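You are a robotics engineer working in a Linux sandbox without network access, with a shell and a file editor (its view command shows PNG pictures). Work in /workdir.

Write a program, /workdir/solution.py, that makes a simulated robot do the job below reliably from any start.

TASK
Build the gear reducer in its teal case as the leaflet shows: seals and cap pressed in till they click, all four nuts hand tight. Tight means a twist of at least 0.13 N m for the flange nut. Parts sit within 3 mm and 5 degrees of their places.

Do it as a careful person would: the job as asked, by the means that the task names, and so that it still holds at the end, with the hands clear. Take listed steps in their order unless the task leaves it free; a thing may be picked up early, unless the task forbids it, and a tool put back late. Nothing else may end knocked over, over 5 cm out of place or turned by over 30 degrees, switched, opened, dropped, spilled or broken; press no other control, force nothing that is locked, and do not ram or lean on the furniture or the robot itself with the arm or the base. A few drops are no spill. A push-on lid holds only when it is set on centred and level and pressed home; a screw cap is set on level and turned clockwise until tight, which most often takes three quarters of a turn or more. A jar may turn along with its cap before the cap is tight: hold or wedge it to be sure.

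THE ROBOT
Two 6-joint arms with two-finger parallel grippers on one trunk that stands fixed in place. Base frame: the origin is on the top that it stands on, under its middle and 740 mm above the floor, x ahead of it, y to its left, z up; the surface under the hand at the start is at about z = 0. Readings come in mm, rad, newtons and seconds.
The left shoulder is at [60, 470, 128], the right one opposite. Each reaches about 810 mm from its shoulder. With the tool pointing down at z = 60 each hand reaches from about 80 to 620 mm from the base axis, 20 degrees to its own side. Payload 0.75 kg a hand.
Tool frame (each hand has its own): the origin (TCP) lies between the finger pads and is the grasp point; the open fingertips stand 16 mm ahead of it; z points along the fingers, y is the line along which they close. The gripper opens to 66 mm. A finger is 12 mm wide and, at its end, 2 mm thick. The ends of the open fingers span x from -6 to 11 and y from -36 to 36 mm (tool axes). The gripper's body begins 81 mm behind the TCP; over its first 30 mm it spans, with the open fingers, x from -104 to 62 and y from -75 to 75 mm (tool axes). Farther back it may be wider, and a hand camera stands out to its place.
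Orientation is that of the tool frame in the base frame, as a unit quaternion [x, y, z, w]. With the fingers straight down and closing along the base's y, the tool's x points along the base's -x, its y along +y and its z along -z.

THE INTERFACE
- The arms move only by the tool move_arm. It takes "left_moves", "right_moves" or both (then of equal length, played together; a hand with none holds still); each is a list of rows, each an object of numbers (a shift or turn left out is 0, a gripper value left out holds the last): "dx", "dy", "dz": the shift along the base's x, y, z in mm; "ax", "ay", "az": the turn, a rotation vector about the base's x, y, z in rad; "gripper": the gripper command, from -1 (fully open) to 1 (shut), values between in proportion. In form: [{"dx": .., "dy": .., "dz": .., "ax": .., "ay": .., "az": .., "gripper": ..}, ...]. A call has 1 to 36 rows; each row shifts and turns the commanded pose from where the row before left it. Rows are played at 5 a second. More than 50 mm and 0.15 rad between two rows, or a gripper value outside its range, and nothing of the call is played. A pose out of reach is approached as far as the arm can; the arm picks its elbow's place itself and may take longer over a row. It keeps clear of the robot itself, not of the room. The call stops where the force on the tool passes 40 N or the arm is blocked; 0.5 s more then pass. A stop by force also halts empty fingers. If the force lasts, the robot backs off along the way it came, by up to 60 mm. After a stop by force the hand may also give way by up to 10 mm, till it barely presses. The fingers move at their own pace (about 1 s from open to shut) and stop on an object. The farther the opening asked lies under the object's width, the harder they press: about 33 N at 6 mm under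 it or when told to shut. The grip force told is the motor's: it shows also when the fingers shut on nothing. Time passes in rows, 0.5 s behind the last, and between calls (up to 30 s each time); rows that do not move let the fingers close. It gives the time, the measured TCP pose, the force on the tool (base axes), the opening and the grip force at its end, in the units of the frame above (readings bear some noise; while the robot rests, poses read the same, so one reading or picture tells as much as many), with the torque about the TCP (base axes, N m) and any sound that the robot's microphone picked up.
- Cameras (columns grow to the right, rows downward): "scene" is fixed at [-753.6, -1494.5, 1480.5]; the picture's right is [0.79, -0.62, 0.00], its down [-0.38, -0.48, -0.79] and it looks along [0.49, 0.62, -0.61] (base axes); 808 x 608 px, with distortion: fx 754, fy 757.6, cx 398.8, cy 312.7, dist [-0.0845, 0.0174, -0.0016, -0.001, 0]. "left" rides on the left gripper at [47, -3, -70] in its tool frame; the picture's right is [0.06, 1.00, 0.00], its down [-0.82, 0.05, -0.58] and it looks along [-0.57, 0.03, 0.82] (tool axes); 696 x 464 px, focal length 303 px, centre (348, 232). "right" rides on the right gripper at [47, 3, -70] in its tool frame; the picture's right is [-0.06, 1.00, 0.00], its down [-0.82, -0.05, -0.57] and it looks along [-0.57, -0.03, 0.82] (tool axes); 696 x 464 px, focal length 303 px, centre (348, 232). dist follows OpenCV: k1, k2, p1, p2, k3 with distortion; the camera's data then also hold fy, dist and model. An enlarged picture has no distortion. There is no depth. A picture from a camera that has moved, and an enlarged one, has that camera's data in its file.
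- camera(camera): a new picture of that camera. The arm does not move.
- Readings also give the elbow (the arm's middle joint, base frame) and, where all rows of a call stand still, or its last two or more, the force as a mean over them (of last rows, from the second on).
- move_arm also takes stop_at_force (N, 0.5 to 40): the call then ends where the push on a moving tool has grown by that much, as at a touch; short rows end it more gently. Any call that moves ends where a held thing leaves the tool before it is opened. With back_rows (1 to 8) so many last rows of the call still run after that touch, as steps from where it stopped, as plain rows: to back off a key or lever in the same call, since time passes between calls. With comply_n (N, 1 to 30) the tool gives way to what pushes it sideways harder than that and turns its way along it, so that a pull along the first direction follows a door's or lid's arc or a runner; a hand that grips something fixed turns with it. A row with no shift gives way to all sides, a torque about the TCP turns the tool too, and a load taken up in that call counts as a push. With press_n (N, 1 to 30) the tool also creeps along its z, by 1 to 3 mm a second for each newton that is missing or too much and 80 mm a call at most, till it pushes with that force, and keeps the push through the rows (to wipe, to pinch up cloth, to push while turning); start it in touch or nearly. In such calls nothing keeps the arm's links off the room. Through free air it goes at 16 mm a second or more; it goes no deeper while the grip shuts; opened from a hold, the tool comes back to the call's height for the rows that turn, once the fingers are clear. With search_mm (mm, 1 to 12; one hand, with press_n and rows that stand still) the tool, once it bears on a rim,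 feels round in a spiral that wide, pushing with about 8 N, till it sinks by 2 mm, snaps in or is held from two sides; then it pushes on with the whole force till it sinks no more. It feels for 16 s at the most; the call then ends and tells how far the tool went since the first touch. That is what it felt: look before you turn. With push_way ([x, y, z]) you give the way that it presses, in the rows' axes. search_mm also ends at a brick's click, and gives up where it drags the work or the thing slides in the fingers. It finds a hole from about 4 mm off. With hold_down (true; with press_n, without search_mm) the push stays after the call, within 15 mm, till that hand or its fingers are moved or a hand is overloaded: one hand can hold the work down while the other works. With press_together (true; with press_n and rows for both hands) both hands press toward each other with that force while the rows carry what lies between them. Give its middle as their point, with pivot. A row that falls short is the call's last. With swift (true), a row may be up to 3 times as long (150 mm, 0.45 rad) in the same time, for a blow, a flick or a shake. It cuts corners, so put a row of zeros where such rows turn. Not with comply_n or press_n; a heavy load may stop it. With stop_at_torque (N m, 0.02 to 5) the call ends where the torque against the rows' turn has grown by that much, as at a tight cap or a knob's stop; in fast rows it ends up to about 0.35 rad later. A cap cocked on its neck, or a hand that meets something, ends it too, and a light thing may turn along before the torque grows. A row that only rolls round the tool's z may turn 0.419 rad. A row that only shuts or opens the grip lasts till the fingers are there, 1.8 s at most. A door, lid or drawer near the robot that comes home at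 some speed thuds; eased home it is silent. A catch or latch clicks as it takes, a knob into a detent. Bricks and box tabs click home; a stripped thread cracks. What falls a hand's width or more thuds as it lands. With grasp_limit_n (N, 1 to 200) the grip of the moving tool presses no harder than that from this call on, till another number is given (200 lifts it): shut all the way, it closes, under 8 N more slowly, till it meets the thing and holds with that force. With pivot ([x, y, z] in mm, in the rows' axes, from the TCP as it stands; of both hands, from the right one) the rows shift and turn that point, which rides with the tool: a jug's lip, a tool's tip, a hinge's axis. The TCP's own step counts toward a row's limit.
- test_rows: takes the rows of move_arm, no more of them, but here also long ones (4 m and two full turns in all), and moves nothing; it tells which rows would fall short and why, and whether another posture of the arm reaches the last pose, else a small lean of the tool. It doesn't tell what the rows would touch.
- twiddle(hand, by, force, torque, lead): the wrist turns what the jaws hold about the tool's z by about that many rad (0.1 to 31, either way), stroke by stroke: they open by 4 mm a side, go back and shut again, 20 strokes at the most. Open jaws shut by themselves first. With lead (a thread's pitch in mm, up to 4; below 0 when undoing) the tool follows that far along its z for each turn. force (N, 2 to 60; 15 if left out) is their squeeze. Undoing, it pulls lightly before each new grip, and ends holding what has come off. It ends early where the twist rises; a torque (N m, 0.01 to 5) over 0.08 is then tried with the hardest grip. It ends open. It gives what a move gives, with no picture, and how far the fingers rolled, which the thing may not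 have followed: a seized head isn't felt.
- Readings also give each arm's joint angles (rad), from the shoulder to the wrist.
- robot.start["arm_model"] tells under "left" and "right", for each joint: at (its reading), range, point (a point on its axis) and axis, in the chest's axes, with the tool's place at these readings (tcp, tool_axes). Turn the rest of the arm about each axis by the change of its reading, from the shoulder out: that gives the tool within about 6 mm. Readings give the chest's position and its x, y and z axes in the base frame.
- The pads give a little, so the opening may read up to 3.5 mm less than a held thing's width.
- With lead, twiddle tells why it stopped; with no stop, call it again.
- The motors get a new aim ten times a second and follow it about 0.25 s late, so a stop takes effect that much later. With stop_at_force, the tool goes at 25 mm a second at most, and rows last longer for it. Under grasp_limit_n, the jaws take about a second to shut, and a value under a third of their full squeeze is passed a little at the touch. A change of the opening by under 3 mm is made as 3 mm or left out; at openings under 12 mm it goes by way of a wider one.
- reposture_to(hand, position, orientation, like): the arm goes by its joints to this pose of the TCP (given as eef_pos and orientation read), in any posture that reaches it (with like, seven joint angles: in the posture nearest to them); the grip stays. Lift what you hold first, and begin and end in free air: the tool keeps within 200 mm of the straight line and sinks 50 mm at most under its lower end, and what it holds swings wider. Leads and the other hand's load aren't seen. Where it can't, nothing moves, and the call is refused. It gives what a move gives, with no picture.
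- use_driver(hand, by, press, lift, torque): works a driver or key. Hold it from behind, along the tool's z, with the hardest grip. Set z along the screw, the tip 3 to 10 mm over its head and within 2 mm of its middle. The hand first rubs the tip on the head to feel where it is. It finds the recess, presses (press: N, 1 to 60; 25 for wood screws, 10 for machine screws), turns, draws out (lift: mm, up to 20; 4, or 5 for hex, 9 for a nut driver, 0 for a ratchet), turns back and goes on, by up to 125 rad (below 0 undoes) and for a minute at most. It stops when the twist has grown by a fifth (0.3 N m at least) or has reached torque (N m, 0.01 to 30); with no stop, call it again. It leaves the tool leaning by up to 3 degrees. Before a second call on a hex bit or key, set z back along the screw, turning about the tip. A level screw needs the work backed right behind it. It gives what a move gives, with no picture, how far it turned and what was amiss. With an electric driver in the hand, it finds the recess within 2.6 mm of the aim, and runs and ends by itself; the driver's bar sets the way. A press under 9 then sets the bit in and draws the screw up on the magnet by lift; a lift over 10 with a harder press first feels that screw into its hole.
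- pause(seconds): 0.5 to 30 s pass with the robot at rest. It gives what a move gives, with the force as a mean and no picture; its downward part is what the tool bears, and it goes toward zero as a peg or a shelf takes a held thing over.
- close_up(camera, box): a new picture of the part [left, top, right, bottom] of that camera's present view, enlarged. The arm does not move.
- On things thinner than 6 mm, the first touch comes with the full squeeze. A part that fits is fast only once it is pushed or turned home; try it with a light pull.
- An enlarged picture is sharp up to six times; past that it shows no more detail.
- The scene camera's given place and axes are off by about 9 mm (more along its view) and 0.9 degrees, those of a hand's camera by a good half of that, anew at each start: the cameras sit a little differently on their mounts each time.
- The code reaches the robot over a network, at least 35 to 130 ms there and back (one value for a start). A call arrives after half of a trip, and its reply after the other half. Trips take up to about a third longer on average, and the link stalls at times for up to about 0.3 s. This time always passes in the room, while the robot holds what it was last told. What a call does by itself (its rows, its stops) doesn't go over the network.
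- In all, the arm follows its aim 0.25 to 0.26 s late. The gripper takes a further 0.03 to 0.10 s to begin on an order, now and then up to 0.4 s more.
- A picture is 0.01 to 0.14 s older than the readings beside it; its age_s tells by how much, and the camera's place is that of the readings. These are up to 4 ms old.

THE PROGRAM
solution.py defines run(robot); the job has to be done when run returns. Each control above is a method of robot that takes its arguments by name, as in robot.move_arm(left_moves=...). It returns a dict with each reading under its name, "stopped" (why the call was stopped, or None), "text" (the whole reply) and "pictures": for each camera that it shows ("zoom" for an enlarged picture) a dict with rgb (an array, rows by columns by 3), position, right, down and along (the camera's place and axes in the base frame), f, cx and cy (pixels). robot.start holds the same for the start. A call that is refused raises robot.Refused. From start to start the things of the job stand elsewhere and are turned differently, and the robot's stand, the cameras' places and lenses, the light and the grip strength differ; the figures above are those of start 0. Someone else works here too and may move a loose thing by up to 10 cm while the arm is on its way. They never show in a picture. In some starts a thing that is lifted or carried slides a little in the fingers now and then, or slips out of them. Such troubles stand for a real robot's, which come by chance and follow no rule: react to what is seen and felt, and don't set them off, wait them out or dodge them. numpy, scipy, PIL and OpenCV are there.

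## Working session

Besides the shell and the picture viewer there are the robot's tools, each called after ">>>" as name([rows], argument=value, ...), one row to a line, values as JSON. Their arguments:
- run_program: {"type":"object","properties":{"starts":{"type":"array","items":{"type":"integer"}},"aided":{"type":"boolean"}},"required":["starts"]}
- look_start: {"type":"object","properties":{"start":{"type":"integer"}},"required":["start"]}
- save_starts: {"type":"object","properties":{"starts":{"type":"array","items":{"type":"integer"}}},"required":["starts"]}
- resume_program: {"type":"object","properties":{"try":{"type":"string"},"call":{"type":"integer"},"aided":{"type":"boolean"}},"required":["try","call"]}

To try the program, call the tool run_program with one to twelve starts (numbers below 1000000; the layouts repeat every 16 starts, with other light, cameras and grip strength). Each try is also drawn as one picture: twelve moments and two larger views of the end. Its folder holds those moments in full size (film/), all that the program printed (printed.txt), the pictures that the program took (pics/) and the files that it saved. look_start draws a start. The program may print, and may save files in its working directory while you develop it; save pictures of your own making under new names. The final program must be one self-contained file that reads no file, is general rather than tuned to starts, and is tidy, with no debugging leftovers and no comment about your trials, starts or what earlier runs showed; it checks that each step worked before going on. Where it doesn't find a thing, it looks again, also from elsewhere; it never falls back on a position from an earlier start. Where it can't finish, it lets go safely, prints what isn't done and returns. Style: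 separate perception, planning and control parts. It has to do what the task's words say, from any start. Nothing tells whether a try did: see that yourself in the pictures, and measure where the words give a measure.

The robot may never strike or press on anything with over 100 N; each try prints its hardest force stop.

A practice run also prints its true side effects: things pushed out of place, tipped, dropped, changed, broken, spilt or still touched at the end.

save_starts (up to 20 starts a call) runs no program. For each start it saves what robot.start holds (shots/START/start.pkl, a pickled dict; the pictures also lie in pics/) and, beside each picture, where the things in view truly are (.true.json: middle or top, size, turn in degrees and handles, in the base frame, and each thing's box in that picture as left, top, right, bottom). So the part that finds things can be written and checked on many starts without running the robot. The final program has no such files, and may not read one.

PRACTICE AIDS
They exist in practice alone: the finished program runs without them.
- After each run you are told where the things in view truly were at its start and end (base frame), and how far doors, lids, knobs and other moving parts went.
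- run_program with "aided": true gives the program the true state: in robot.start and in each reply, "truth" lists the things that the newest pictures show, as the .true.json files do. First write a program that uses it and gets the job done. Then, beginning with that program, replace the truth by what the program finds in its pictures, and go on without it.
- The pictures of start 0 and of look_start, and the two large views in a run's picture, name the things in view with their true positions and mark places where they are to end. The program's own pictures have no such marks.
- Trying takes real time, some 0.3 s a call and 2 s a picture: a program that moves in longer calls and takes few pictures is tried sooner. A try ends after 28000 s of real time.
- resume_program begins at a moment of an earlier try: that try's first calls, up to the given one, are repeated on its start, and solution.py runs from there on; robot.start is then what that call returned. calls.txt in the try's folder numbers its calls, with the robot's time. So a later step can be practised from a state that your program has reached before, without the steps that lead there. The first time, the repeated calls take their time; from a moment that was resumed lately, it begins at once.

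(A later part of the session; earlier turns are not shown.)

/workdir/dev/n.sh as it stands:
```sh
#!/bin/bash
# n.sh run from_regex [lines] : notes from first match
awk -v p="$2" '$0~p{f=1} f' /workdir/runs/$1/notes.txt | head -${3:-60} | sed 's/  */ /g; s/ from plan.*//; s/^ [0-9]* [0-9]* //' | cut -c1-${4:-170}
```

```bash
cd /workdir; cat runs/051_start1012/printed.txt | head -30; dev/n.sh 051_start1012 "STOCK" 120 210
```

```text
large bearing in the case: the large bearing is not in its place
large bearing in the case: the large bearing is not in its place
large bearing in the case: no large bearing is within reach
large bearing in the case: no large bearing is within reach
large bearing in the case: no large bearing is within reach
large bearing in the case: no large bearing is within reach
large bearing in the case: no large bearing is within reach
large bearing in the case: no large bearing is within reach
Stopped: the large bearing could not be fitted large bearing in the case
c80 p44 STOCK [('cover', [480.0, 264.0, -1.0], [0.99, 0.9]), ('gasket', [310.0, 357.0, 10.0], [1.0, 0.99]), ('wheel', [313.0, 141.0, 0.0], [0.92, 0.72]), ('cap', [291.0, -203.0, 0.0], [0.99, 0.8]), ('large bear
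c80 p44 CHECKPOINT large bearing in the case 80
c80 p44 PLAN large bearing [ 118.58 -259.33 -0.33] right 6 [ 0. 0. 80. 350.] 33 True
c84 p45 sight large bearing 0.91 [ 0.45 -0.09 1.66 0.03 -0.09 -0. ]
c87 p46 sight large bearing 0.88 [ 0.14 -0.12 -0.05 0.02 -0.06 -0. ]
c89 p46 at grasp [ 0.65 -0.46 0.22 0.22 0.15 -0.21]
c90 p46 gripped 11.5 12.47718275575613
c92 p47 in hand 0.83 76 [ 0.27 0.02 0.42 0.33 -0.29 0.05] [-0.31 -0. 0.49 0.51 -0.1 -0.16]
c93 p47 >> stopped in row 18 (right hand): the held thing left the tool; the commanded pose is now the measured one heard: thud
c98 p48 case seen 0.59 357 [ 0.02 -0.57 -0.01 0.05 -0.06 0.01]
c99 p49 INSPECT large bearing 0.27 40 [-1.64 -1.55 5.76 0.19 0.15 0. ]
c102 p50 case seen 0.66 451 [ 0.13 -0.55 0. 0.06 0.01 0.05]
c103 p51 INSPECT large bearing 0.25 37 [ 0.27 -2.44 6.16 0.1 -0.56 -0. ]
c106 p52 case seen 0.51 283 [-0.25 -0.29 0.01 0.14 -0.05 0.14]
c107 p53 INSPECT large bearing 0.22 33 [-2.58 0.48 5.37 -0.22 0.05 -0. ]
c107 p53 TROUBLE Missing('the large bearing is not in its place')
c147 p79 STOCK [('cover', [480.0, 265.0, -0.0], [0.99, 0.93]), ('gasket', [309.0, 357.0, 10.0], [1.0, 0.98]), ('wheel', [313.0, 141.0, 0.0], [0.91, 0.74]), ('cap', [292.0, -201.0, 0.0], [0.99, 0.84]), ('large b
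c151 p80 case seen 0.75 326 [ 0.17 -0.42 0.35 0.04 -0.13 -0.02]
c152 p81 INSPECT large bearing 0.28 40 [ 1.16 -18.26 -3.15 3.27 -1.61 0. ]
c155 p82 case seen 0.78 409 [ 0.14 -0.33 0.3 0.03 0.03 0.04]
c156 p83 INSPECT large bearing 0.25 37 [ 0.54 -2.71 6.01 -13.02 0.04 0. ]
c159 p84 case seen 0.63 259 [ 0.06 -0.08 0.02 0.02 -0.03 0.07]
c160 p85 INSPECT large bearing 0.22 33 [-2.67 0.28 5.79 0.3 0.15 0. ]
c160 p85 PLAN large bearing [ 270.9 -447.65 0.22] right 6 [ 0. 0. 20. 350.] 33 True
c163 p86 sight large bearing 0.88 [-0.07 -0.11 1.61 -0.01 -0.01 0. ]
c166 p87 sight large bearing 0.88 [-0.16 -0.03 0.43 -0.01 -0.02 0. ]
c168 p87 at grasp [-0.45 1.03 -0.13 0.1 0.09 -0.18]
c169 p87 gripped 11.5 12.47718275575613
c171 p88 in hand 0.77 72 [ 0.64 -0.09 0.58 0.08 -0.47 0.14] [ 0.08 -0.1 0.22 0.2 -0.53 -0.04]
c173 p89 in hand 0.78 72 [-0.37 -0.04 -0.17 0.05 -0.44 -0.05] [-0.29 -0.14 0.05 0.25 -0.96 -0.09]
c174 p90 case seen 0.55 132 [ 0.13 -0.96 0.28 -0.26 -0.05 0.15]
c175 p90 go 22.9 [0. 0.] [-0.1 -1.28 22.51 -0.43 -0.13 -0.17] [0.7 1.1 0.7]
c176 p91 in hand 0.82 75 [-0.14 -0.03 0.26 0.08 0.03 -0.02] [-0.44 -0.17 0.31 0.33 -0.94 -0.11]
c177 p92 case seen 0.57 116 [ 0.32 -0.81 0.37 -0.08 0.03 0.06]
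c178 p92 go 15.9 [0. 0.] [-0.21 -0.06 17.82 0.02 0.23 -0.08] [0.7 0.7 3.4]
c179 p92 go 10.9 [0. 0.] [ 0.2 2.17 12.74 0.31 -0.59 0.26] [2.6 3.1 9.7]
c184 p92 low 3.4 [0. 0.] [ 0.65 4.55 5.44 1.45 -0.68 0.11] [-3.7 -1. 11.3] 1.6
c185 p92 go 10.9 [0. 0.] [-0.25 2.17 8.87 0.14 0.22 0.14] [-4. -3.1 1.7]
c186 p93 in hand 0.41 37 [-2.39 0.86 0.85 0.01 -4.89 -0.11] [-2.83 0.69 1.16 0.34 -5.83 -0.21]
c190 p93 low 3.4 [0. 0.] [-0.18 2.44 4.33 0.24 -0.01 0.02] [ 1.9 5.5 10.1] 0.4
c191 p93 low 3.0 [0. 0.] [-0.24 2.23 4.03 0.24 -0.01 0.13] [-1.1 1.8 2.8] -6.9
c191 p93 ENTERED 1
c194 p94 clings? 0.45
c197 p95 case seen 0.56 338 [ 0.04 -0.52 0.18 0.04 -0.09 -0.01]
c198 p96 INSPECT large bearing 0.38 57 [ -0.07 0.73 12.84 -27.73 -1.36 0.04]
c201 p97 case seen 0.61 418 [ 0.14 -0.33 0.23 0.07 0. 0.06]
c202 p98 INSPECT large bearing 0.38 46 [ -0.52 0.32 13.11 -29.14 2.31 -0.03]
c205 p99 case seen 0.49 259 [-0.02 -0.29 -0.07 0.03 -0.04 0.04]
c206 p100 INSPECT large bearing 0.81 122 [ 0.33 0.39 12.25 -33.39 2.26 -0.02]
c208 p101 case seen 0.59 354 [ 0.1 -0.9 0.21 -0.12 0. -0.08]
c211 p101 touched right 36 [-1.6 4.48 13.89 1.4 -0.38 0.17] [-1.9 -1.1 17. ]
c215 p102 case seen 0.58 342 [ 0.16 -0.38 0.2 0.06 -0.12 0. ]
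c216 p103 INSPECT large bearing 0.43 57 [ 0.68 -0.57 13.66 -27.99 -0.21 -0.01]
c219 p104 case seen 0.61 413 [ 0.18 -0.67 0.3 0.03 0.01 0.05]
c220 p105 INSPECT large bearing 0.36 49 [ 0.61 0.5 11.4 -25.68 2.74 -0.03]
c223 p106 case seen 0.48 262 [ 0.1 -0.45 0.16 -0.01 -0.05 0.07]
c224 p107 INSPECT large bearing 0.82 123 [ 1.61 0.01 11.6 -31.42 1.31 -0.04]
c226 p108 case seen 0.48 230 [ 0.08 -0.6 0.01 0.04 -0.07 0.09]
c229 p108 touched right 36 [ 0.38 1.24 1.98 -0.15 0.1 0.08] [1.5 0.7 3.7]
c230 p108 bear 11.41 [ 1.1 1.2 14.4] [419.02 -65.62 39.73]
c231 p108 bear 15.33 [-0.9 -1. 17. ] [419.13 -65.53 39.75]
c232 p108 bear 18.33 [-2. -1.5 18.5] [419.13 -65.52 39.78]
c233 p108 bear 21.33 [-2.6 -4.1 19.9] [419.14 -65.42 39.7 ]
c234 p108 bear 24.33 [-3.1 -4.6 22.4] [419.34 -65.11 39.67]
c239 p109 case seen 0.55 327 [-0.16 -0.46 0.28 0.07 -0.08 0. ]
c240 p110 INSPECT large bearing 0.21 32 [ 0.55 -0.26 9.67 -24.67 -0.82 -0.01]
c243 p111 case seen 0.61 418 [-0. -0.51 0.28 0.05 0.02 0.05]
c244 p112 INSPECT large bearing 0.24 36 [ -0.03 -0.26 9.79 -24.4 3.56 -0.02]
c247 p113 case seen 0.47 254 [-0.27 -0.38 -0.25 -0.01 -0.01 0.04]
c248 p114 INSPECT large bearing 0.39 59 [ -0.43 0.53 12.46 -29.9 -5.42 0. ]
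c248 p114 TROUBLE Missing('the large bearing is not in its place')
c288 p140 STOCK [('cover', [480.0, 264.0, -0.0], [0.99, 0.9]), ('gasket', [309.0, 357.0, 10.0], [1.0, 0.98]), ('wheel', [313.0, 140.0, 1.0], [0.93, 0.77]), ('cap', [291.0, -203.0, 1.0], [0.99, 0.77]), ('small b
c292 p141 case seen 0.75 324 [-0.01 -0.31 0.23 0.07 -0.05 -0.11]
c293 p142 INSPECT large bearing 0.25 38 [ 0.86 -0.15 9.52 -26.47 -2.69 -0.03]
c296 p143 case seen 0.76 400 [-0.07 -0.21 0.29 0.08 0. 0.05]
c297 p144 INSPECT large bearing 0.25 37 [ -0.02 -0.3 9.41 -18.42 7.87 -0.02]
c300 p145 case seen 0.58 239 [-0.13 -0.04 0.01 0.04 0.01 0.04]
c301 p146 INSPECT large bearing 0.37 56 [ -0.31 0.66 11.43 -29.42 -2.47 -0.02]
c301 p146 TROUBLE Missing('no large bearing is within reach')
c341 p172 STOCK [('cover', [480.0, 264.0, -0.0], [0.99, 0.86]), ('gasket', [310.0, 357.0, 10.0], [1.0, 0.95]), ('wheel', [313.0, 141.0, 0.0], [0.91, 0.76]), ('cap', [291.0, -203.0, 0.0], [0.99, 0.78]), ('small 
c345 p173 case seen 0.76 324 [ 0.08 -0.35 0.18 0.07 -0.05 -0.13]
c346 p174 INSPECT large bearing 0.23 34 [ 0.05 0.61 11.42 -22.58 5.29 0.01]
c349 p175 case seen 0.76 400 [ 0.26 -0.43 0.31 0.06 0. 0.04]
c350 p176 INSPECT large bearing 0.25 37 [ -0.07 -0.3 9.2 -23.87 -0.83 -0.01]
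c353 p177 case seen 0.57 232 [-0.14 -0.26 -0.05 -0.01 0. 0.03]
c354 p178 INSPECT large bearing 0.35 53 [ -0.22 0.6 11.55 -29.67 -3.83 0.02]
c354 p178 TROUBLE Missing('no large bearing is within reach')
c394 p204 STOCK [('cover', [480.0, 265.0, -0.0], [0.99, 0.91]), ('gasket', [310.0, 357.0, 10.0], [1.0, 0.98]), ('wheel', [313.0, 140.0, 1.0], [0.93, 0.73]), ('cap', [291.0, -203.0, 0.0], [0.99, 0.84]), ('small 
c398 p205 case seen 0.73 314 [ 0.11 -0.59 0.28 0.04 -0.07 -0.11]
c399 p206 INSPECT large bearing 0.25 37 [ -0.2 0.43 12.27 -23. 5.33 0.01]
c402 p207 case seen 0.75 394 [ 0.22 -0.54 0.21 0.05 -0.01 0.02]
c403 p208 INSPECT large bearing 0.25 38 [ 0.41 -0.35 8.24 -18.94 5.21 0.01]
c406 p209 case seen 0.57 236 [-0.42 -0.09 -0.1 0.04 0.04 0.05]
c407 p210 INSPECT large bearing 0.37 55 [ -0.27 0.59 11.46 -29.63 -2.67 -0.02]
c407 p210 TROUBLE Missing('no large bearing is within reach')
1053 580 c447 p236 STOCK [('cover', [480.0, 264.0, -1.0], [0.99, 0.87]), ('gasket', [310.0, 357.0, 10.0], [1.0, 0.99]), ('wheel', [314.0, 140.0, 1.0], [0.93, 0.81]), ('cap', [291.0, -203.0, 0.0], [0.99, 0.79]),
1073 610 c451 p237 case seen 0.74 319 [ 0.1 -0.55 0.26 0.07 -0.08 -0.12]
1074 610 c452 p238 INSPECT large bearing 0.2 29 [ 0.52 0.03 10.51 -25.9 3.41 -0.02]
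1077 614 c455 p239 case seen 0.75 396 [ 0.15 -0.4 0.44 0.03 0.01 0.01]
1079 614 c456 p240 INSPECT large bearing 0.25 38 [ 0.5 -0.47 8.33 -18.61 4.96 0. ]
1083 619 c459 p241 case seen 0.57 234 [-0.19 -0.13 -0.07 0.01 0.01 0.03]
1084 619 c460 p242 INSPECT large bearing 0.39 59 [ -0.27 0.66 11.48 -29.48 -3.06 -0.03]
1084 619 c460 p242 TROUBLE Missing('no large bearing is within reach')
1143 649 c500 p268 STOCK [('cover', [479.0, 264.0, -1.0], [0.99, 0.88]), ('gasket', [309.0, 357.0, 10.0], [1.0, 0.99]), ('wheel', [313.0, 141.0, 1.0], [0.94, 0.72]), ('cap', [291.0, -203.0, 0.0], [0.99, 0.84]),
1159 678 c504 p269 case seen 0.73 318 [ 0.08 -0.61 0.28 0.06 -0.11 -0.05]
1161 678 c505 p270 INSPECT large bearing 0.21 31 [ 0.45 0.11 10.55 -25.88 3.33 -0.03]
1164 682 c508 p271 case seen 0.75 391 [ 0.16 -0.34 0.4 0.04 0.02 0.02]
1166 682 c509 p272 INSPECT large bearing 0.25 38 [ 0.58 -0.23 7.8 -18.32 4.72 0. ]
1170 687 c512 p273 case seen 0.58 238 [ 0.05 -0.16 -0.08 0.01 0. 0.03]
1171 687 c513 p274 INSPECT large bearing 0.39 59 [ -0.11 0.57 11.56 -30.06 -4.06 0.02]
1171 687 c513 p274 TROUBLE Missing('no large bearing is within reach')
1231 717 c553 p300 STOCK [('cover', [479.0, 264.0, -1.0], [0.99, 0.9]), ('gasket', [309.0, 356.0, 9.0], [1.0, 0.98]), ('wheel', [313.0, 140.0, 1.0], [0.91, 0.69]), ('cap', [291.0, -203.0, 0.0], [0.98, 0.81]), (
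1249 745 c557 p301 case seen 0.72 310 [ 0.06 -0.49 0.16 0.04 -0.14 -0.06]
1251 745 c558 p302 INSPECT large bearing 0.21 31 [ 0.71 -0.27 9.46 -24.36 -2.33 -0.03]
1255 749 c561 p303 case seen 0.76 396 [ 0.33 -0.3 0.1 0.02 0. -0. ]
1256 749 c562 p304 INSPECT large bearing 0.23 34 [ 0.12 -0.34 8.95 -23.58 -1.53 -0.02]
1261 755 c565 p305 case seen 0.58 240 [-0.23 -0.2 -0.01 -0. -0.02 0.04]
1263 755 c566 p306 INSPECT large bearing 0.36 54 [ 0.22 0.68 10.21 -29.16 -2.1 -0.02]
1263 755 c566 p306 TROUBLE Missing('no large bearing is within reach')
1263 755 c566 p306 GAVE UP Hopeless('the large bearing could not be fitted')
```

```bash
cd /workdir; cat src/k_hand.py src/l_cell.py
```

```text
# ======================================================================================
# CONTROL: the arms
# ======================================================================================

ROW_KEYS = ("dx", "dy", "dz", "ax", "ay", "az")
WIDEST = 66.0
FINGERTIPS = np.array([PAD, 0, TIP])
# How widely each joint's resting place scatters from move to move.
SCATTER = np.array([1.7, 1.5, 4.0, 1.9, 3.5, 2.4]) / 1000
# Joint steps too small to be worth starting: the other joints make up for them.
STICKING = np.array([0.4, 13.0, 1.0, 1.0, 0.8, 1.5]) / 1000


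class Trouble(Exception):
    """Something did not work as it should, and may be tried again."""


class Missing(Trouble):
    """A part is not where it was thought to be."""


class Slipped(Trouble):
    """A part has left the fingers."""


class Hopeless(Exception):
    """The job cannot be finished."""


def joint_play(arm, q):
    """Half the play that friction leaves between each joint and its command."""
    span = length((arm.tool(q)[:3, 3] - arm.shoulder)[:2])
    return np.array([2.6, 2 + 0.03 * span, 6.5, 3.2, 2.5, 2.4]) / 1000


class Link:
    """The robot with its newest readings and a count of the clicks that it has heard."""

    def __init__(self, robot):
        self.robot, self.readings, self.clicks = robot, robot.start, 0

    def move(self, **arguments):
        """Plays one call. Gives why it was stopped, refused or fell short, or None."""
        try:
            self.readings = self.robot.move_arm(**arguments)
        except self.robot.Refused as refusal:
            return f"refused: {refusal}"
        lines = self.readings["text"].splitlines()
        self.clicks += any(line.startswith("heard") and ("snap" in line or "click" in line) for line in lines)
        return self.readings["stopped"] or next((line for line in lines if "out of reach" in line), None)

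    def picture(self, camera, box=None):
        reply = self.robot.camera(camera=camera) if box is None else self.robot.close_up(camera=camera, box=box)
        return reply["pictures"][camera if box is None else "zoom"]


class Hand:
    """An arm with its gripper and camera. Its goals are true poses of the tool."""

    def __init__(self, link, side, calibration):
        self.link, self.side, self.calibration = link, side, calibration
        self.arm = calibration.arms[side]
        self.lose_course()
        self.unloaded = 0.0         # the highest upward force read in free air hereabouts
        self.camera = View(link.readings["pictures"][side], side, self.read, self.opening)

    def _reading(self, name):
        return self.link.readings[f"{self.side}_{name}"]

    @property
    def read(self):
        return pose(self._reading("eef_pos"), Rotation.from_quat(self._reading("orientation")).as_matrix())

    @property
    def tool(self):
        return self.calibration.tool(self.side, self.read)

    @property
    def opening(self):
        return self._reading("gripper_width")

    @property
    def force(self):
        return np.array(self._reading("wrist_force"))

    @property
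    def torque(self):
        return np.array(self._reading("torque"))

    @property
    def squeeze(self):
        return self._reading("gripper_force")

    # ---- pictures

    def _view(self, picture):
        return self.calibration.place(View(picture, self.side, self.read, self.opening))

    def look(self, points=None):
        """A picture, enlarged to hold these points if any are given."""
        if points is None:
            return self._view(self.link.picture(self.side))
        camera, size = self.camera, np.array(self.camera.rgb.shape[1::-1])
        camera.pose = self.tool @ self.calibration.mount(camera)
        pixels = np.clip(camera.project(points), 0, size)
        half = size / 2 * np.clip((np.ptp(pixels, axis=0) / size).max(), 1 / 6, 1)
        middle = np.clip((pixels.min(0) + pixels.max(0)) / 2, half, size - half)
        return self._view(self.link.picture(self.side, [int(edge) for edge in np.r_[middle - half, middle + half]]))

    def look_wide(self):
        """All that lies under and ahead of the hand, enlarged twice."""
        height, width = self.camera.rgb.shape[:2]
        return self._view(side_by_side(*(self.link.picture(self.side, [left, 0, left + width // 2, height // 2])
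                                         for left in (0, width // 2))))

    # ---- where the joints rest, their scatter apart

    def lose_course(self):
        self.course, self.doubt = self.arm.solve(self.read), np.full(6, 0.02 ** 2)
        self.bearing = np.zeros(6)      # the way that each joint last moved
        self.sag = np.zeros(6)          # how far each joint's command lies beyond it, play apart

    def correct_course(self):
        """A Kalman step with the readings of a hand that touches nothing."""
        surprise = self.arm.solve(self.read) - self.course
        doubt = np.maximum(self.doubt, surprise ** 2 - 4 * SCATTER ** 2)
        gain = doubt / (doubt + SCATTER ** 2)
        self.course, self.doubt = self.course + gain * surprise, doubt * (1 - gain)
        self.sag = np.clip(self.sag - gain * surprise, -0.08, 0.08)

    @property
    def aim(self):
        """Where the tool would rest if it touched nothing."""
        return self.calibration.tool(self.side, self.arm.tool(self.course))

    # ---- motions

    def _joint_path(self, goals, pace, point):
        """Joint angles, row by row, along straight legs. A wide turn follows the joints' own way."""
        path, start = [], self.arm.tool(self.course)
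        for goal in goals:
            end = self.calibration.reading_for(self.side, goal)
            q_start, q_end = self.arm.solve(start), self.arm.solve(end)
            step, roll = difference(end, start), abs(q_end - q_start)[5]
            count = int(np.ceil(max(length(step[:3]) / pace, max(length(step[3:]), roll) / 0.135, 1e-6)))
            for share in np.arange(1, count + 1) / count:
                tool = nudged(start, share * step)
                if max(length(step[3:]), roll) > 0.6:
                    tool[:3, :3] = self.arm.tool(q_start + share * (q_end - q_start))[:3, :3]
                path.append(self.arm.solve(within_reach(self.arm, tool, 5, point)))
            start = end
        return path

    def _rows(self, path, point):
        """Rows that lead the joints along a path, taking up their play where they turn back."""
        now, bearing, moving = self.course, self.bearing, np.zeros(6, bool)
        rows, command = [], self.arm.tool(now + self.sag + bearing * joint_play(self.arm, now))
        for q in path:
            going = np.ones(6, bool)
            for joint in (1, 2, 3, 0, 4, 5):
                step = q[joint] - now[joint]
                going[joint] = abs(step) > STICKING[joint] or moving[joint] and step * bearing[joint] > 0
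                if not going[joint]:
                    q = self.arm.with_joints_held(q, now, ~going, point)
            bearing = np.where(going, np.sign(q - now), bearing)
            now, moving, last = q, moving | going, command
            command = self.arm.tool(now + self.sag + bearing * joint_play(self.arm, now))
            step = difference(command, last)
            count = int(np.ceil(max(length(step[:3]) / 49.5, length(step[3:]) / 0.148, 1e-6)))
            rows += [dict(zip(ROW_KEYS, map(float, step / count))) for _ in range(count)]
        self.doubt = self.doubt + (0.025 * length(now - self.course)) ** 2 + (0.25 * SCATTER) ** 2
        self.doubt += (0.15 * (bearing - self.bearing) * joint_play(self.arm, now)) ** 2
        self.course, self.bearing = now, bearing
        return rows

    def play(self, rows, **options):
        """Plays rows. Gives why they were stopped, or None."""
        for first in range(0, len(rows), 36):
            stopped = self.link.move(**{f"{self.side}_moves": rows[first:first + 36]}, **options)
            if stopped:
                self.lose_course()
                if "left the tool" in stopped:
                    raise Slipped(f"the {self.side} hand has lost its part")
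                return stopped
        return None

    def move(self, *goals, point=FINGERTIPS, pace=45.0, opening=None, touch=False, **options):
        """Moves through the goals. 'point' rides on the tool and is kept on its course most exactly."""
        rows = self._rows(self._joint_path(goals, pace, point), point) + [{"dz": 0.0}] * 2
        if opening is not None:
            rows[0]["gripper"] = self._grip_value(opening)
        stopped = self.play(rows, **options)
        if stopped and "robot's body" in stopped and length((goals[-1] - self.tool)[:3, 3]) > 3:
            self.arm.barred.append(goals[-1])
        if not (stopped or touch):
            self.correct_course()
            self.unloaded = max(self.unloaded, self.force[2])
        return stopped

    def travel(self, goal, level, pace=45.0, **options):
        """Goes up to a level, across and down to the goal. An arm that falls behind goes on more slowly."""
        for slower in (1.0, 0.5, 0.25, 0.1):
            ends = [within_reach(self.arm, raised(end, level - end[2, 3])) for end in (self.aim, goal) if end[2, 3] < level - 5]
            stopped = self.move(*ends, goal, pace=slower * pace, **options)
            if not stopped:
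                self.unloaded = self.force[2]
                return
            if "force" in stopped or "outside" in stopped:
                break
        raise Trouble(f"the {self.side} arm was stopped on its way")

    def rise(self, height):
        """Goes straight up, gently at first."""
        aim = self.aim
        self.move(raised(aim, min(12.0, height)), raised(aim, height), pace=12)

    def settle(self, goal, point=FINGERTIPS, sideways=1.0, upward=1.5, tries=3):
        """Moves in free air until a point that rides on the tool is where the goal puts it."""
        for _ in range(tries):
            miss = carry(goal, point) - carry(self.tool, point)
            if length(miss[:2]) < sideways and abs(miss[2]) < upward:
                return
            self.move(goal, point=point, pace=12)

    def above(self, goal, point=FINGERTIPS):
        return (carry(self.tool, point) - carry(goal, point))[2]

    @property
    def push(self):
        """How hard the tool bears on something below it."""
        return self.force[2] - self.unloaded

    def lower(self, goal, point=FINGERTIPS, pace=4.0, push=5.0):
        """Goes down to a goal, aiming deeper while the joints stay behind, unless it takes more than this push.

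        Gives by how much it last aimed deeper.
        """
        deeper = 0.0
        for _ in range(5):
            stopped = self.move(raised(goal, -deeper), point=point, pace=pace, touch=True)
            if stopped or self.above(goal, point) < 1.2 or self.push > push:
                break
            deeper += np.clip(self.above(goal, point), 1.5, 6)
        return deeper

    def descend(self, goal):
        """Lowers the fingers to where they may touch something. Tells whether they got there."""
        deeper = self.lower(goal, pace=6)
        if self.above(goal) < -1.2:
            self.move(raised(goal, -deeper - 0.7 * self.above(goal)), touch=True)
        return self.above(goal) < 2.0

    def bear_down(self, force, clicks):
        """Pushes down harder and harder, up to a force or until more than so many clicks are heard, and eases off."""
        depth = 0.0
        while self.link.clicks == clicks and self.force[2] < force and depth < 1.8 * force:
            step = float(np.clip(0.7 * (force - self.force[2]), 3, 12))
            if self.play([{"dz": -step / 3}] * 3 + [{"dz": 0.0}] * 2):
                return
            depth += step
            note("   bear", depth, self.force, self.tool[:3, 3])
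        if depth:
            self.play([{"dz": depth / 4}] * 4)

    @staticmethod
    def _grip_value(opening):
        return float(np.clip(1 - 2 * opening / WIDEST, -1, 1))

    def grip(self, opening):
        """Sets the fingers and waits for them."""
        self.play([{"gripper": self._grip_value(opening)}])
        return self.opening

# ======================================================================================
# CONTROL: looking round and calibrating
# ======================================================================================

CLEAR_LEVEL = 165.0
# Where each hand stops to look at the bench, and how far it leans forward there.
SWEEPS = {"left": [(380, 140, 0.15), (250, 130, -0.03), (110, 150, -0.1), (250, 340, -0.08), (440, 340, 0.0)],
          "right": [(390, -130, 0.15), (250, -120, -0.03), (110, -140, -0.1), (150, -340, -0.1), (280, -400, -0.05),
                    (380, -290, 0.0), (440, -420, 0.0), (540, -330, 0.15)]}


class Cell:
    """The two hands and what is known of their surroundings."""

    def __init__(self, robot):
        self.link = Link(robot)
        chest = np.array(robot.start["chest position"])
        self.arms = {side: Kinematics(robot.start["arm_model"][side], chest) for side in SIDES}
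        self.calibration = Calibration(self.arms)
        self.hands = {side: Hand(self.link, side, self.calibration) for side in SIDES}
        self.active = self.hands["left"]

    @property
    def case(self):
        return self.calibration.case()

    def park(self, hand):
        """Takes a hand to its own side, out of the other one's way."""
        goal = pose([330, hand.arm.shoulder[1] * 0.88, 260], tool_axes(0))
        if length(difference(goal, hand.tool)[:3]) > 30:
            hand.travel(goal, CLEAR_LEVEL + 30)

    def take(self, side):
        """Gives one hand the bench."""
        self.park(self.hands["left" if side == "right" else "right"])
        self.active = self.hands[side]
        return self.active

    def view_of(self, target, swing):
        """Brings a hand to where its camera looks down on a point."""
        stands = {side: viewpoint(hand, target, max(175.0, 240 - target[2]), swing) for side, hand in self.hands.items()}
        hand = self.take(max(stands, key=lambda side: lean_of(stands[side]) + 0.2 * (side == self.active.side)))
        hand.travel(stands[hand.side], CLEAR_LEVEL - 15)
        hand.grip(WIDEST)
        return hand

    def calibrate_fingers(self, hand):
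        """Learns how a camera sits on its hand from pictures of the fingers at three openings."""
        learned = 0
        for opening in (32, 48, WIDEST, 22, 40, 56):
            hand.grip(opening)
            view = hand.look(carry(hand.tool, [[20, -48, TIP], [-30, 48, 0]]))
            fit = fit_fingers(view, 4 if learned else 18)
            learned += fit.share > 0.62 and self.calibration.learn_fingers(view, fit)
            note("fingers", hand.side, opening, round(fit.share, 2), learned, deg(difference(fit.pose, view.tool)))
            if learned == 3:
                return
        if not learned:
            raise Hopeless(f"the {hand.side} camera does not show its fingers as expected")

    def sweep(self, hand, variant=0):
        """Pictures of one half of the bench from high up. Each variant looks from other places."""
        views = []
        for x, y, lean in SWEEPS[hand.side]:
            stand = pose([x, y, 290], tool_axes(0, lean))
            if variant:
                other = pose(stand[:3, 3] + 40 * radial(2.4 * variant), tool_axes(0.3 * (-1) ** variant, lean))
                stand = other if reachable(hand.arm, other) else stand
            hand.travel(within_reach(hand.arm, stand), CLEAR_LEVEL, opening=WIDEST)
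            views.append(hand.look_wide())
        return views

    def sweep_again(self, variant):
        """New pictures of the whole bench."""
        sides = sorted(SIDES, key=lambda side: side != self.active.side)
        return [view for side in sides for view in self.sweep(self.take(side), variant)]

    def calibrate_arm(self, hand, spins):
        """Looks at the empty case in several postures and learns the arm's errors from it."""
        learned = 0
        postures = [(250, 0, 0), (235, -0.9, 0.1), (250, -0.4, 0.45), (235, 0.9, 0.1), (300, 0.4, -0.15), (225, 0, 0.2)]
        for distance, swing, lean in 2 * postures:
            hand.travel(viewpoint(hand, carry(self.case, [0, -12, 40]), distance, swing, lean), CLEAR_LEVEL - 25)
            view = hand.look()
            if learned:
                start = best_shifts(view, empty_case, self.case, 8, 2)[0]
                fit = fit_shape(view, empty_case, start, spread(10, 3), [4, 3, 2, 1.5, 1, 1])
            else:
                fit = search_case(view, self.case, spins)
                if len(spins) > 1 and fit.share > 0.42:
                    self.calibration.rough_case = pose(self.case[:3, 3], turn(heading(fit.pose[:3, 0]) * Z))
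            learned += fit.share > 0.42 and self.calibration.learn_case(view, fit)
            note("case", hand.side, round(fit.share, 2), learned)
            if learned == len(postures):
                return
        if learned < 3:
            raise Hopeless(f"the {hand.side} camera does not find the case")

    def look_round(self):
        """Calibrates both arms and gives pictures of the whole bench."""
        views = []
        for side in SIDES:
            hand = self.take(side)
            views += self.sweep(hand)
            self.calibrate_fingers(hand)
        rough = spot_case([self.calibration.place(view) for view in views])
        if rough is None:
            raise Hopeless("the case is not in sight")
        self.calibration.rough_case = pose(rough)
        for side, spins in (("right", np.arange(0, 2 * np.pi, rad(15))), ("left", [0.0])):
            hand = self.take(side)
            hand.grip(WIDEST)
            self.calibrate_arm(hand, spins)
        return [self.calibration.place(view) for view in views]
```

```bash
cd /workdir; cat dev/t_drop.py; python dev/t_drop.py 051
```

```text
import re,glob,sys,pickle,numpy as np
for f in sorted(sum((glob.glob(f'/workdir/runs/{p}*/notes.txt') for p in sys.argv[1:]),[])):
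    d=f.split('/')[-2]; L=open(f).read().split('\n'); part=None; last=''
    for i,l in enumerate(L):
        m=re.search(r'PLAN ([a-z ]+) \[([^\]]*)\]',l)
        if m: part=m.group(1); frm=m.group(2); nin=0
        if 'in hand' in l: nin+=1
        if 'left the tool' in l or ('TROUBLE' in l and 'between the fingers' in l):
            nxt=next((x for x in L[i:] if ' PLAN ' in x or 'CHECKPOINT' in x or 'GAVE' in x),'')
            print(d[1:].replace('_start','_'),part,'n%d'%nin,'thud' if 'thud' in l else '',re.sub(r'\s+',' ',frm),'->',re.sub(r'\s+',' ',nxt[20:110]))
51_1008 small seal n0  230.39 -6.83 -0.88 -> PLAN small seal [230.27 -6.51 -0.87] left 0.0 [ 4. 0. 290. 310.] 33 True
51_1008 large seal n1 thud  326.9 -338.29 -0.71 -> PLAN large seal [ 338.02 -180.51 -0.58] right 0.0 [ 0. 0. 110. 50.] 33 True
51_1008 large seal n1   338.02 -180.51 -0.58 -> PLAN large seal [ 322.34 -187.27 -0.55] right 0.0 [ 0. 0. 50. 50.] 34 True
51_1009 cap n1 thud  399.24 -194.06 -0.11 -> PLAN cap [ 406.36 -184. 0.05] right 0.0 [ 8. 0. 60. 50.] 30 True
51_1010 large bearing n1   400.77 -487.97 -0.23 -> LAN large bearing [ 421.51 -463.65 -0.5 ] right 6 [ 0. 0. 0. 350.] 33 True
51_1010 large bearing n0   421.51 -463.65 -0.5  -> PLAN large bearing [ 426.08 -453.83 -0.63] right 6 [ 0. 0. 10. 350.] 33 True
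51_1010 cap n1 thud  262.02 -373.81 -0.2  -> PLAN cap [ 278.36 -250.45 -0.11] right 0.0 [ 4. 0. 50. 60.] 34 True
51_1011 small bearing n1 thud 516.19 4.86 -0.66 -> PLAN small bearing [231.24 2.94 -0.9 ] left 0.0 [ 4. 0. 290. 310.] 37 True
51_1012 large bearing n1 thud  118.58 -259.33 -0.33 -> LAN large bearing [ 270.9 -447.65 0.22] right 6 [ 0. 0. 20. 350.] 33 True
51_1014 small bearing n1 thud  197.68 -167.95 -0.81 -> PLAN small bearing [242.91 -86.89 -1.07] left 0.0 [ 4. 0. 340. 300.] 35 True
51_1014 nut n3  315.48 173.14 -0.16 ->  CHECKPOINT nut 4 1045
51_1014 nut n3  240.55 61.47 -0.02 -> 
```

```bash
cd /workdir; rm -f pics/a.png; python dev/show.py 051_start1012 47-52 3 0.8
```

```text
6
```

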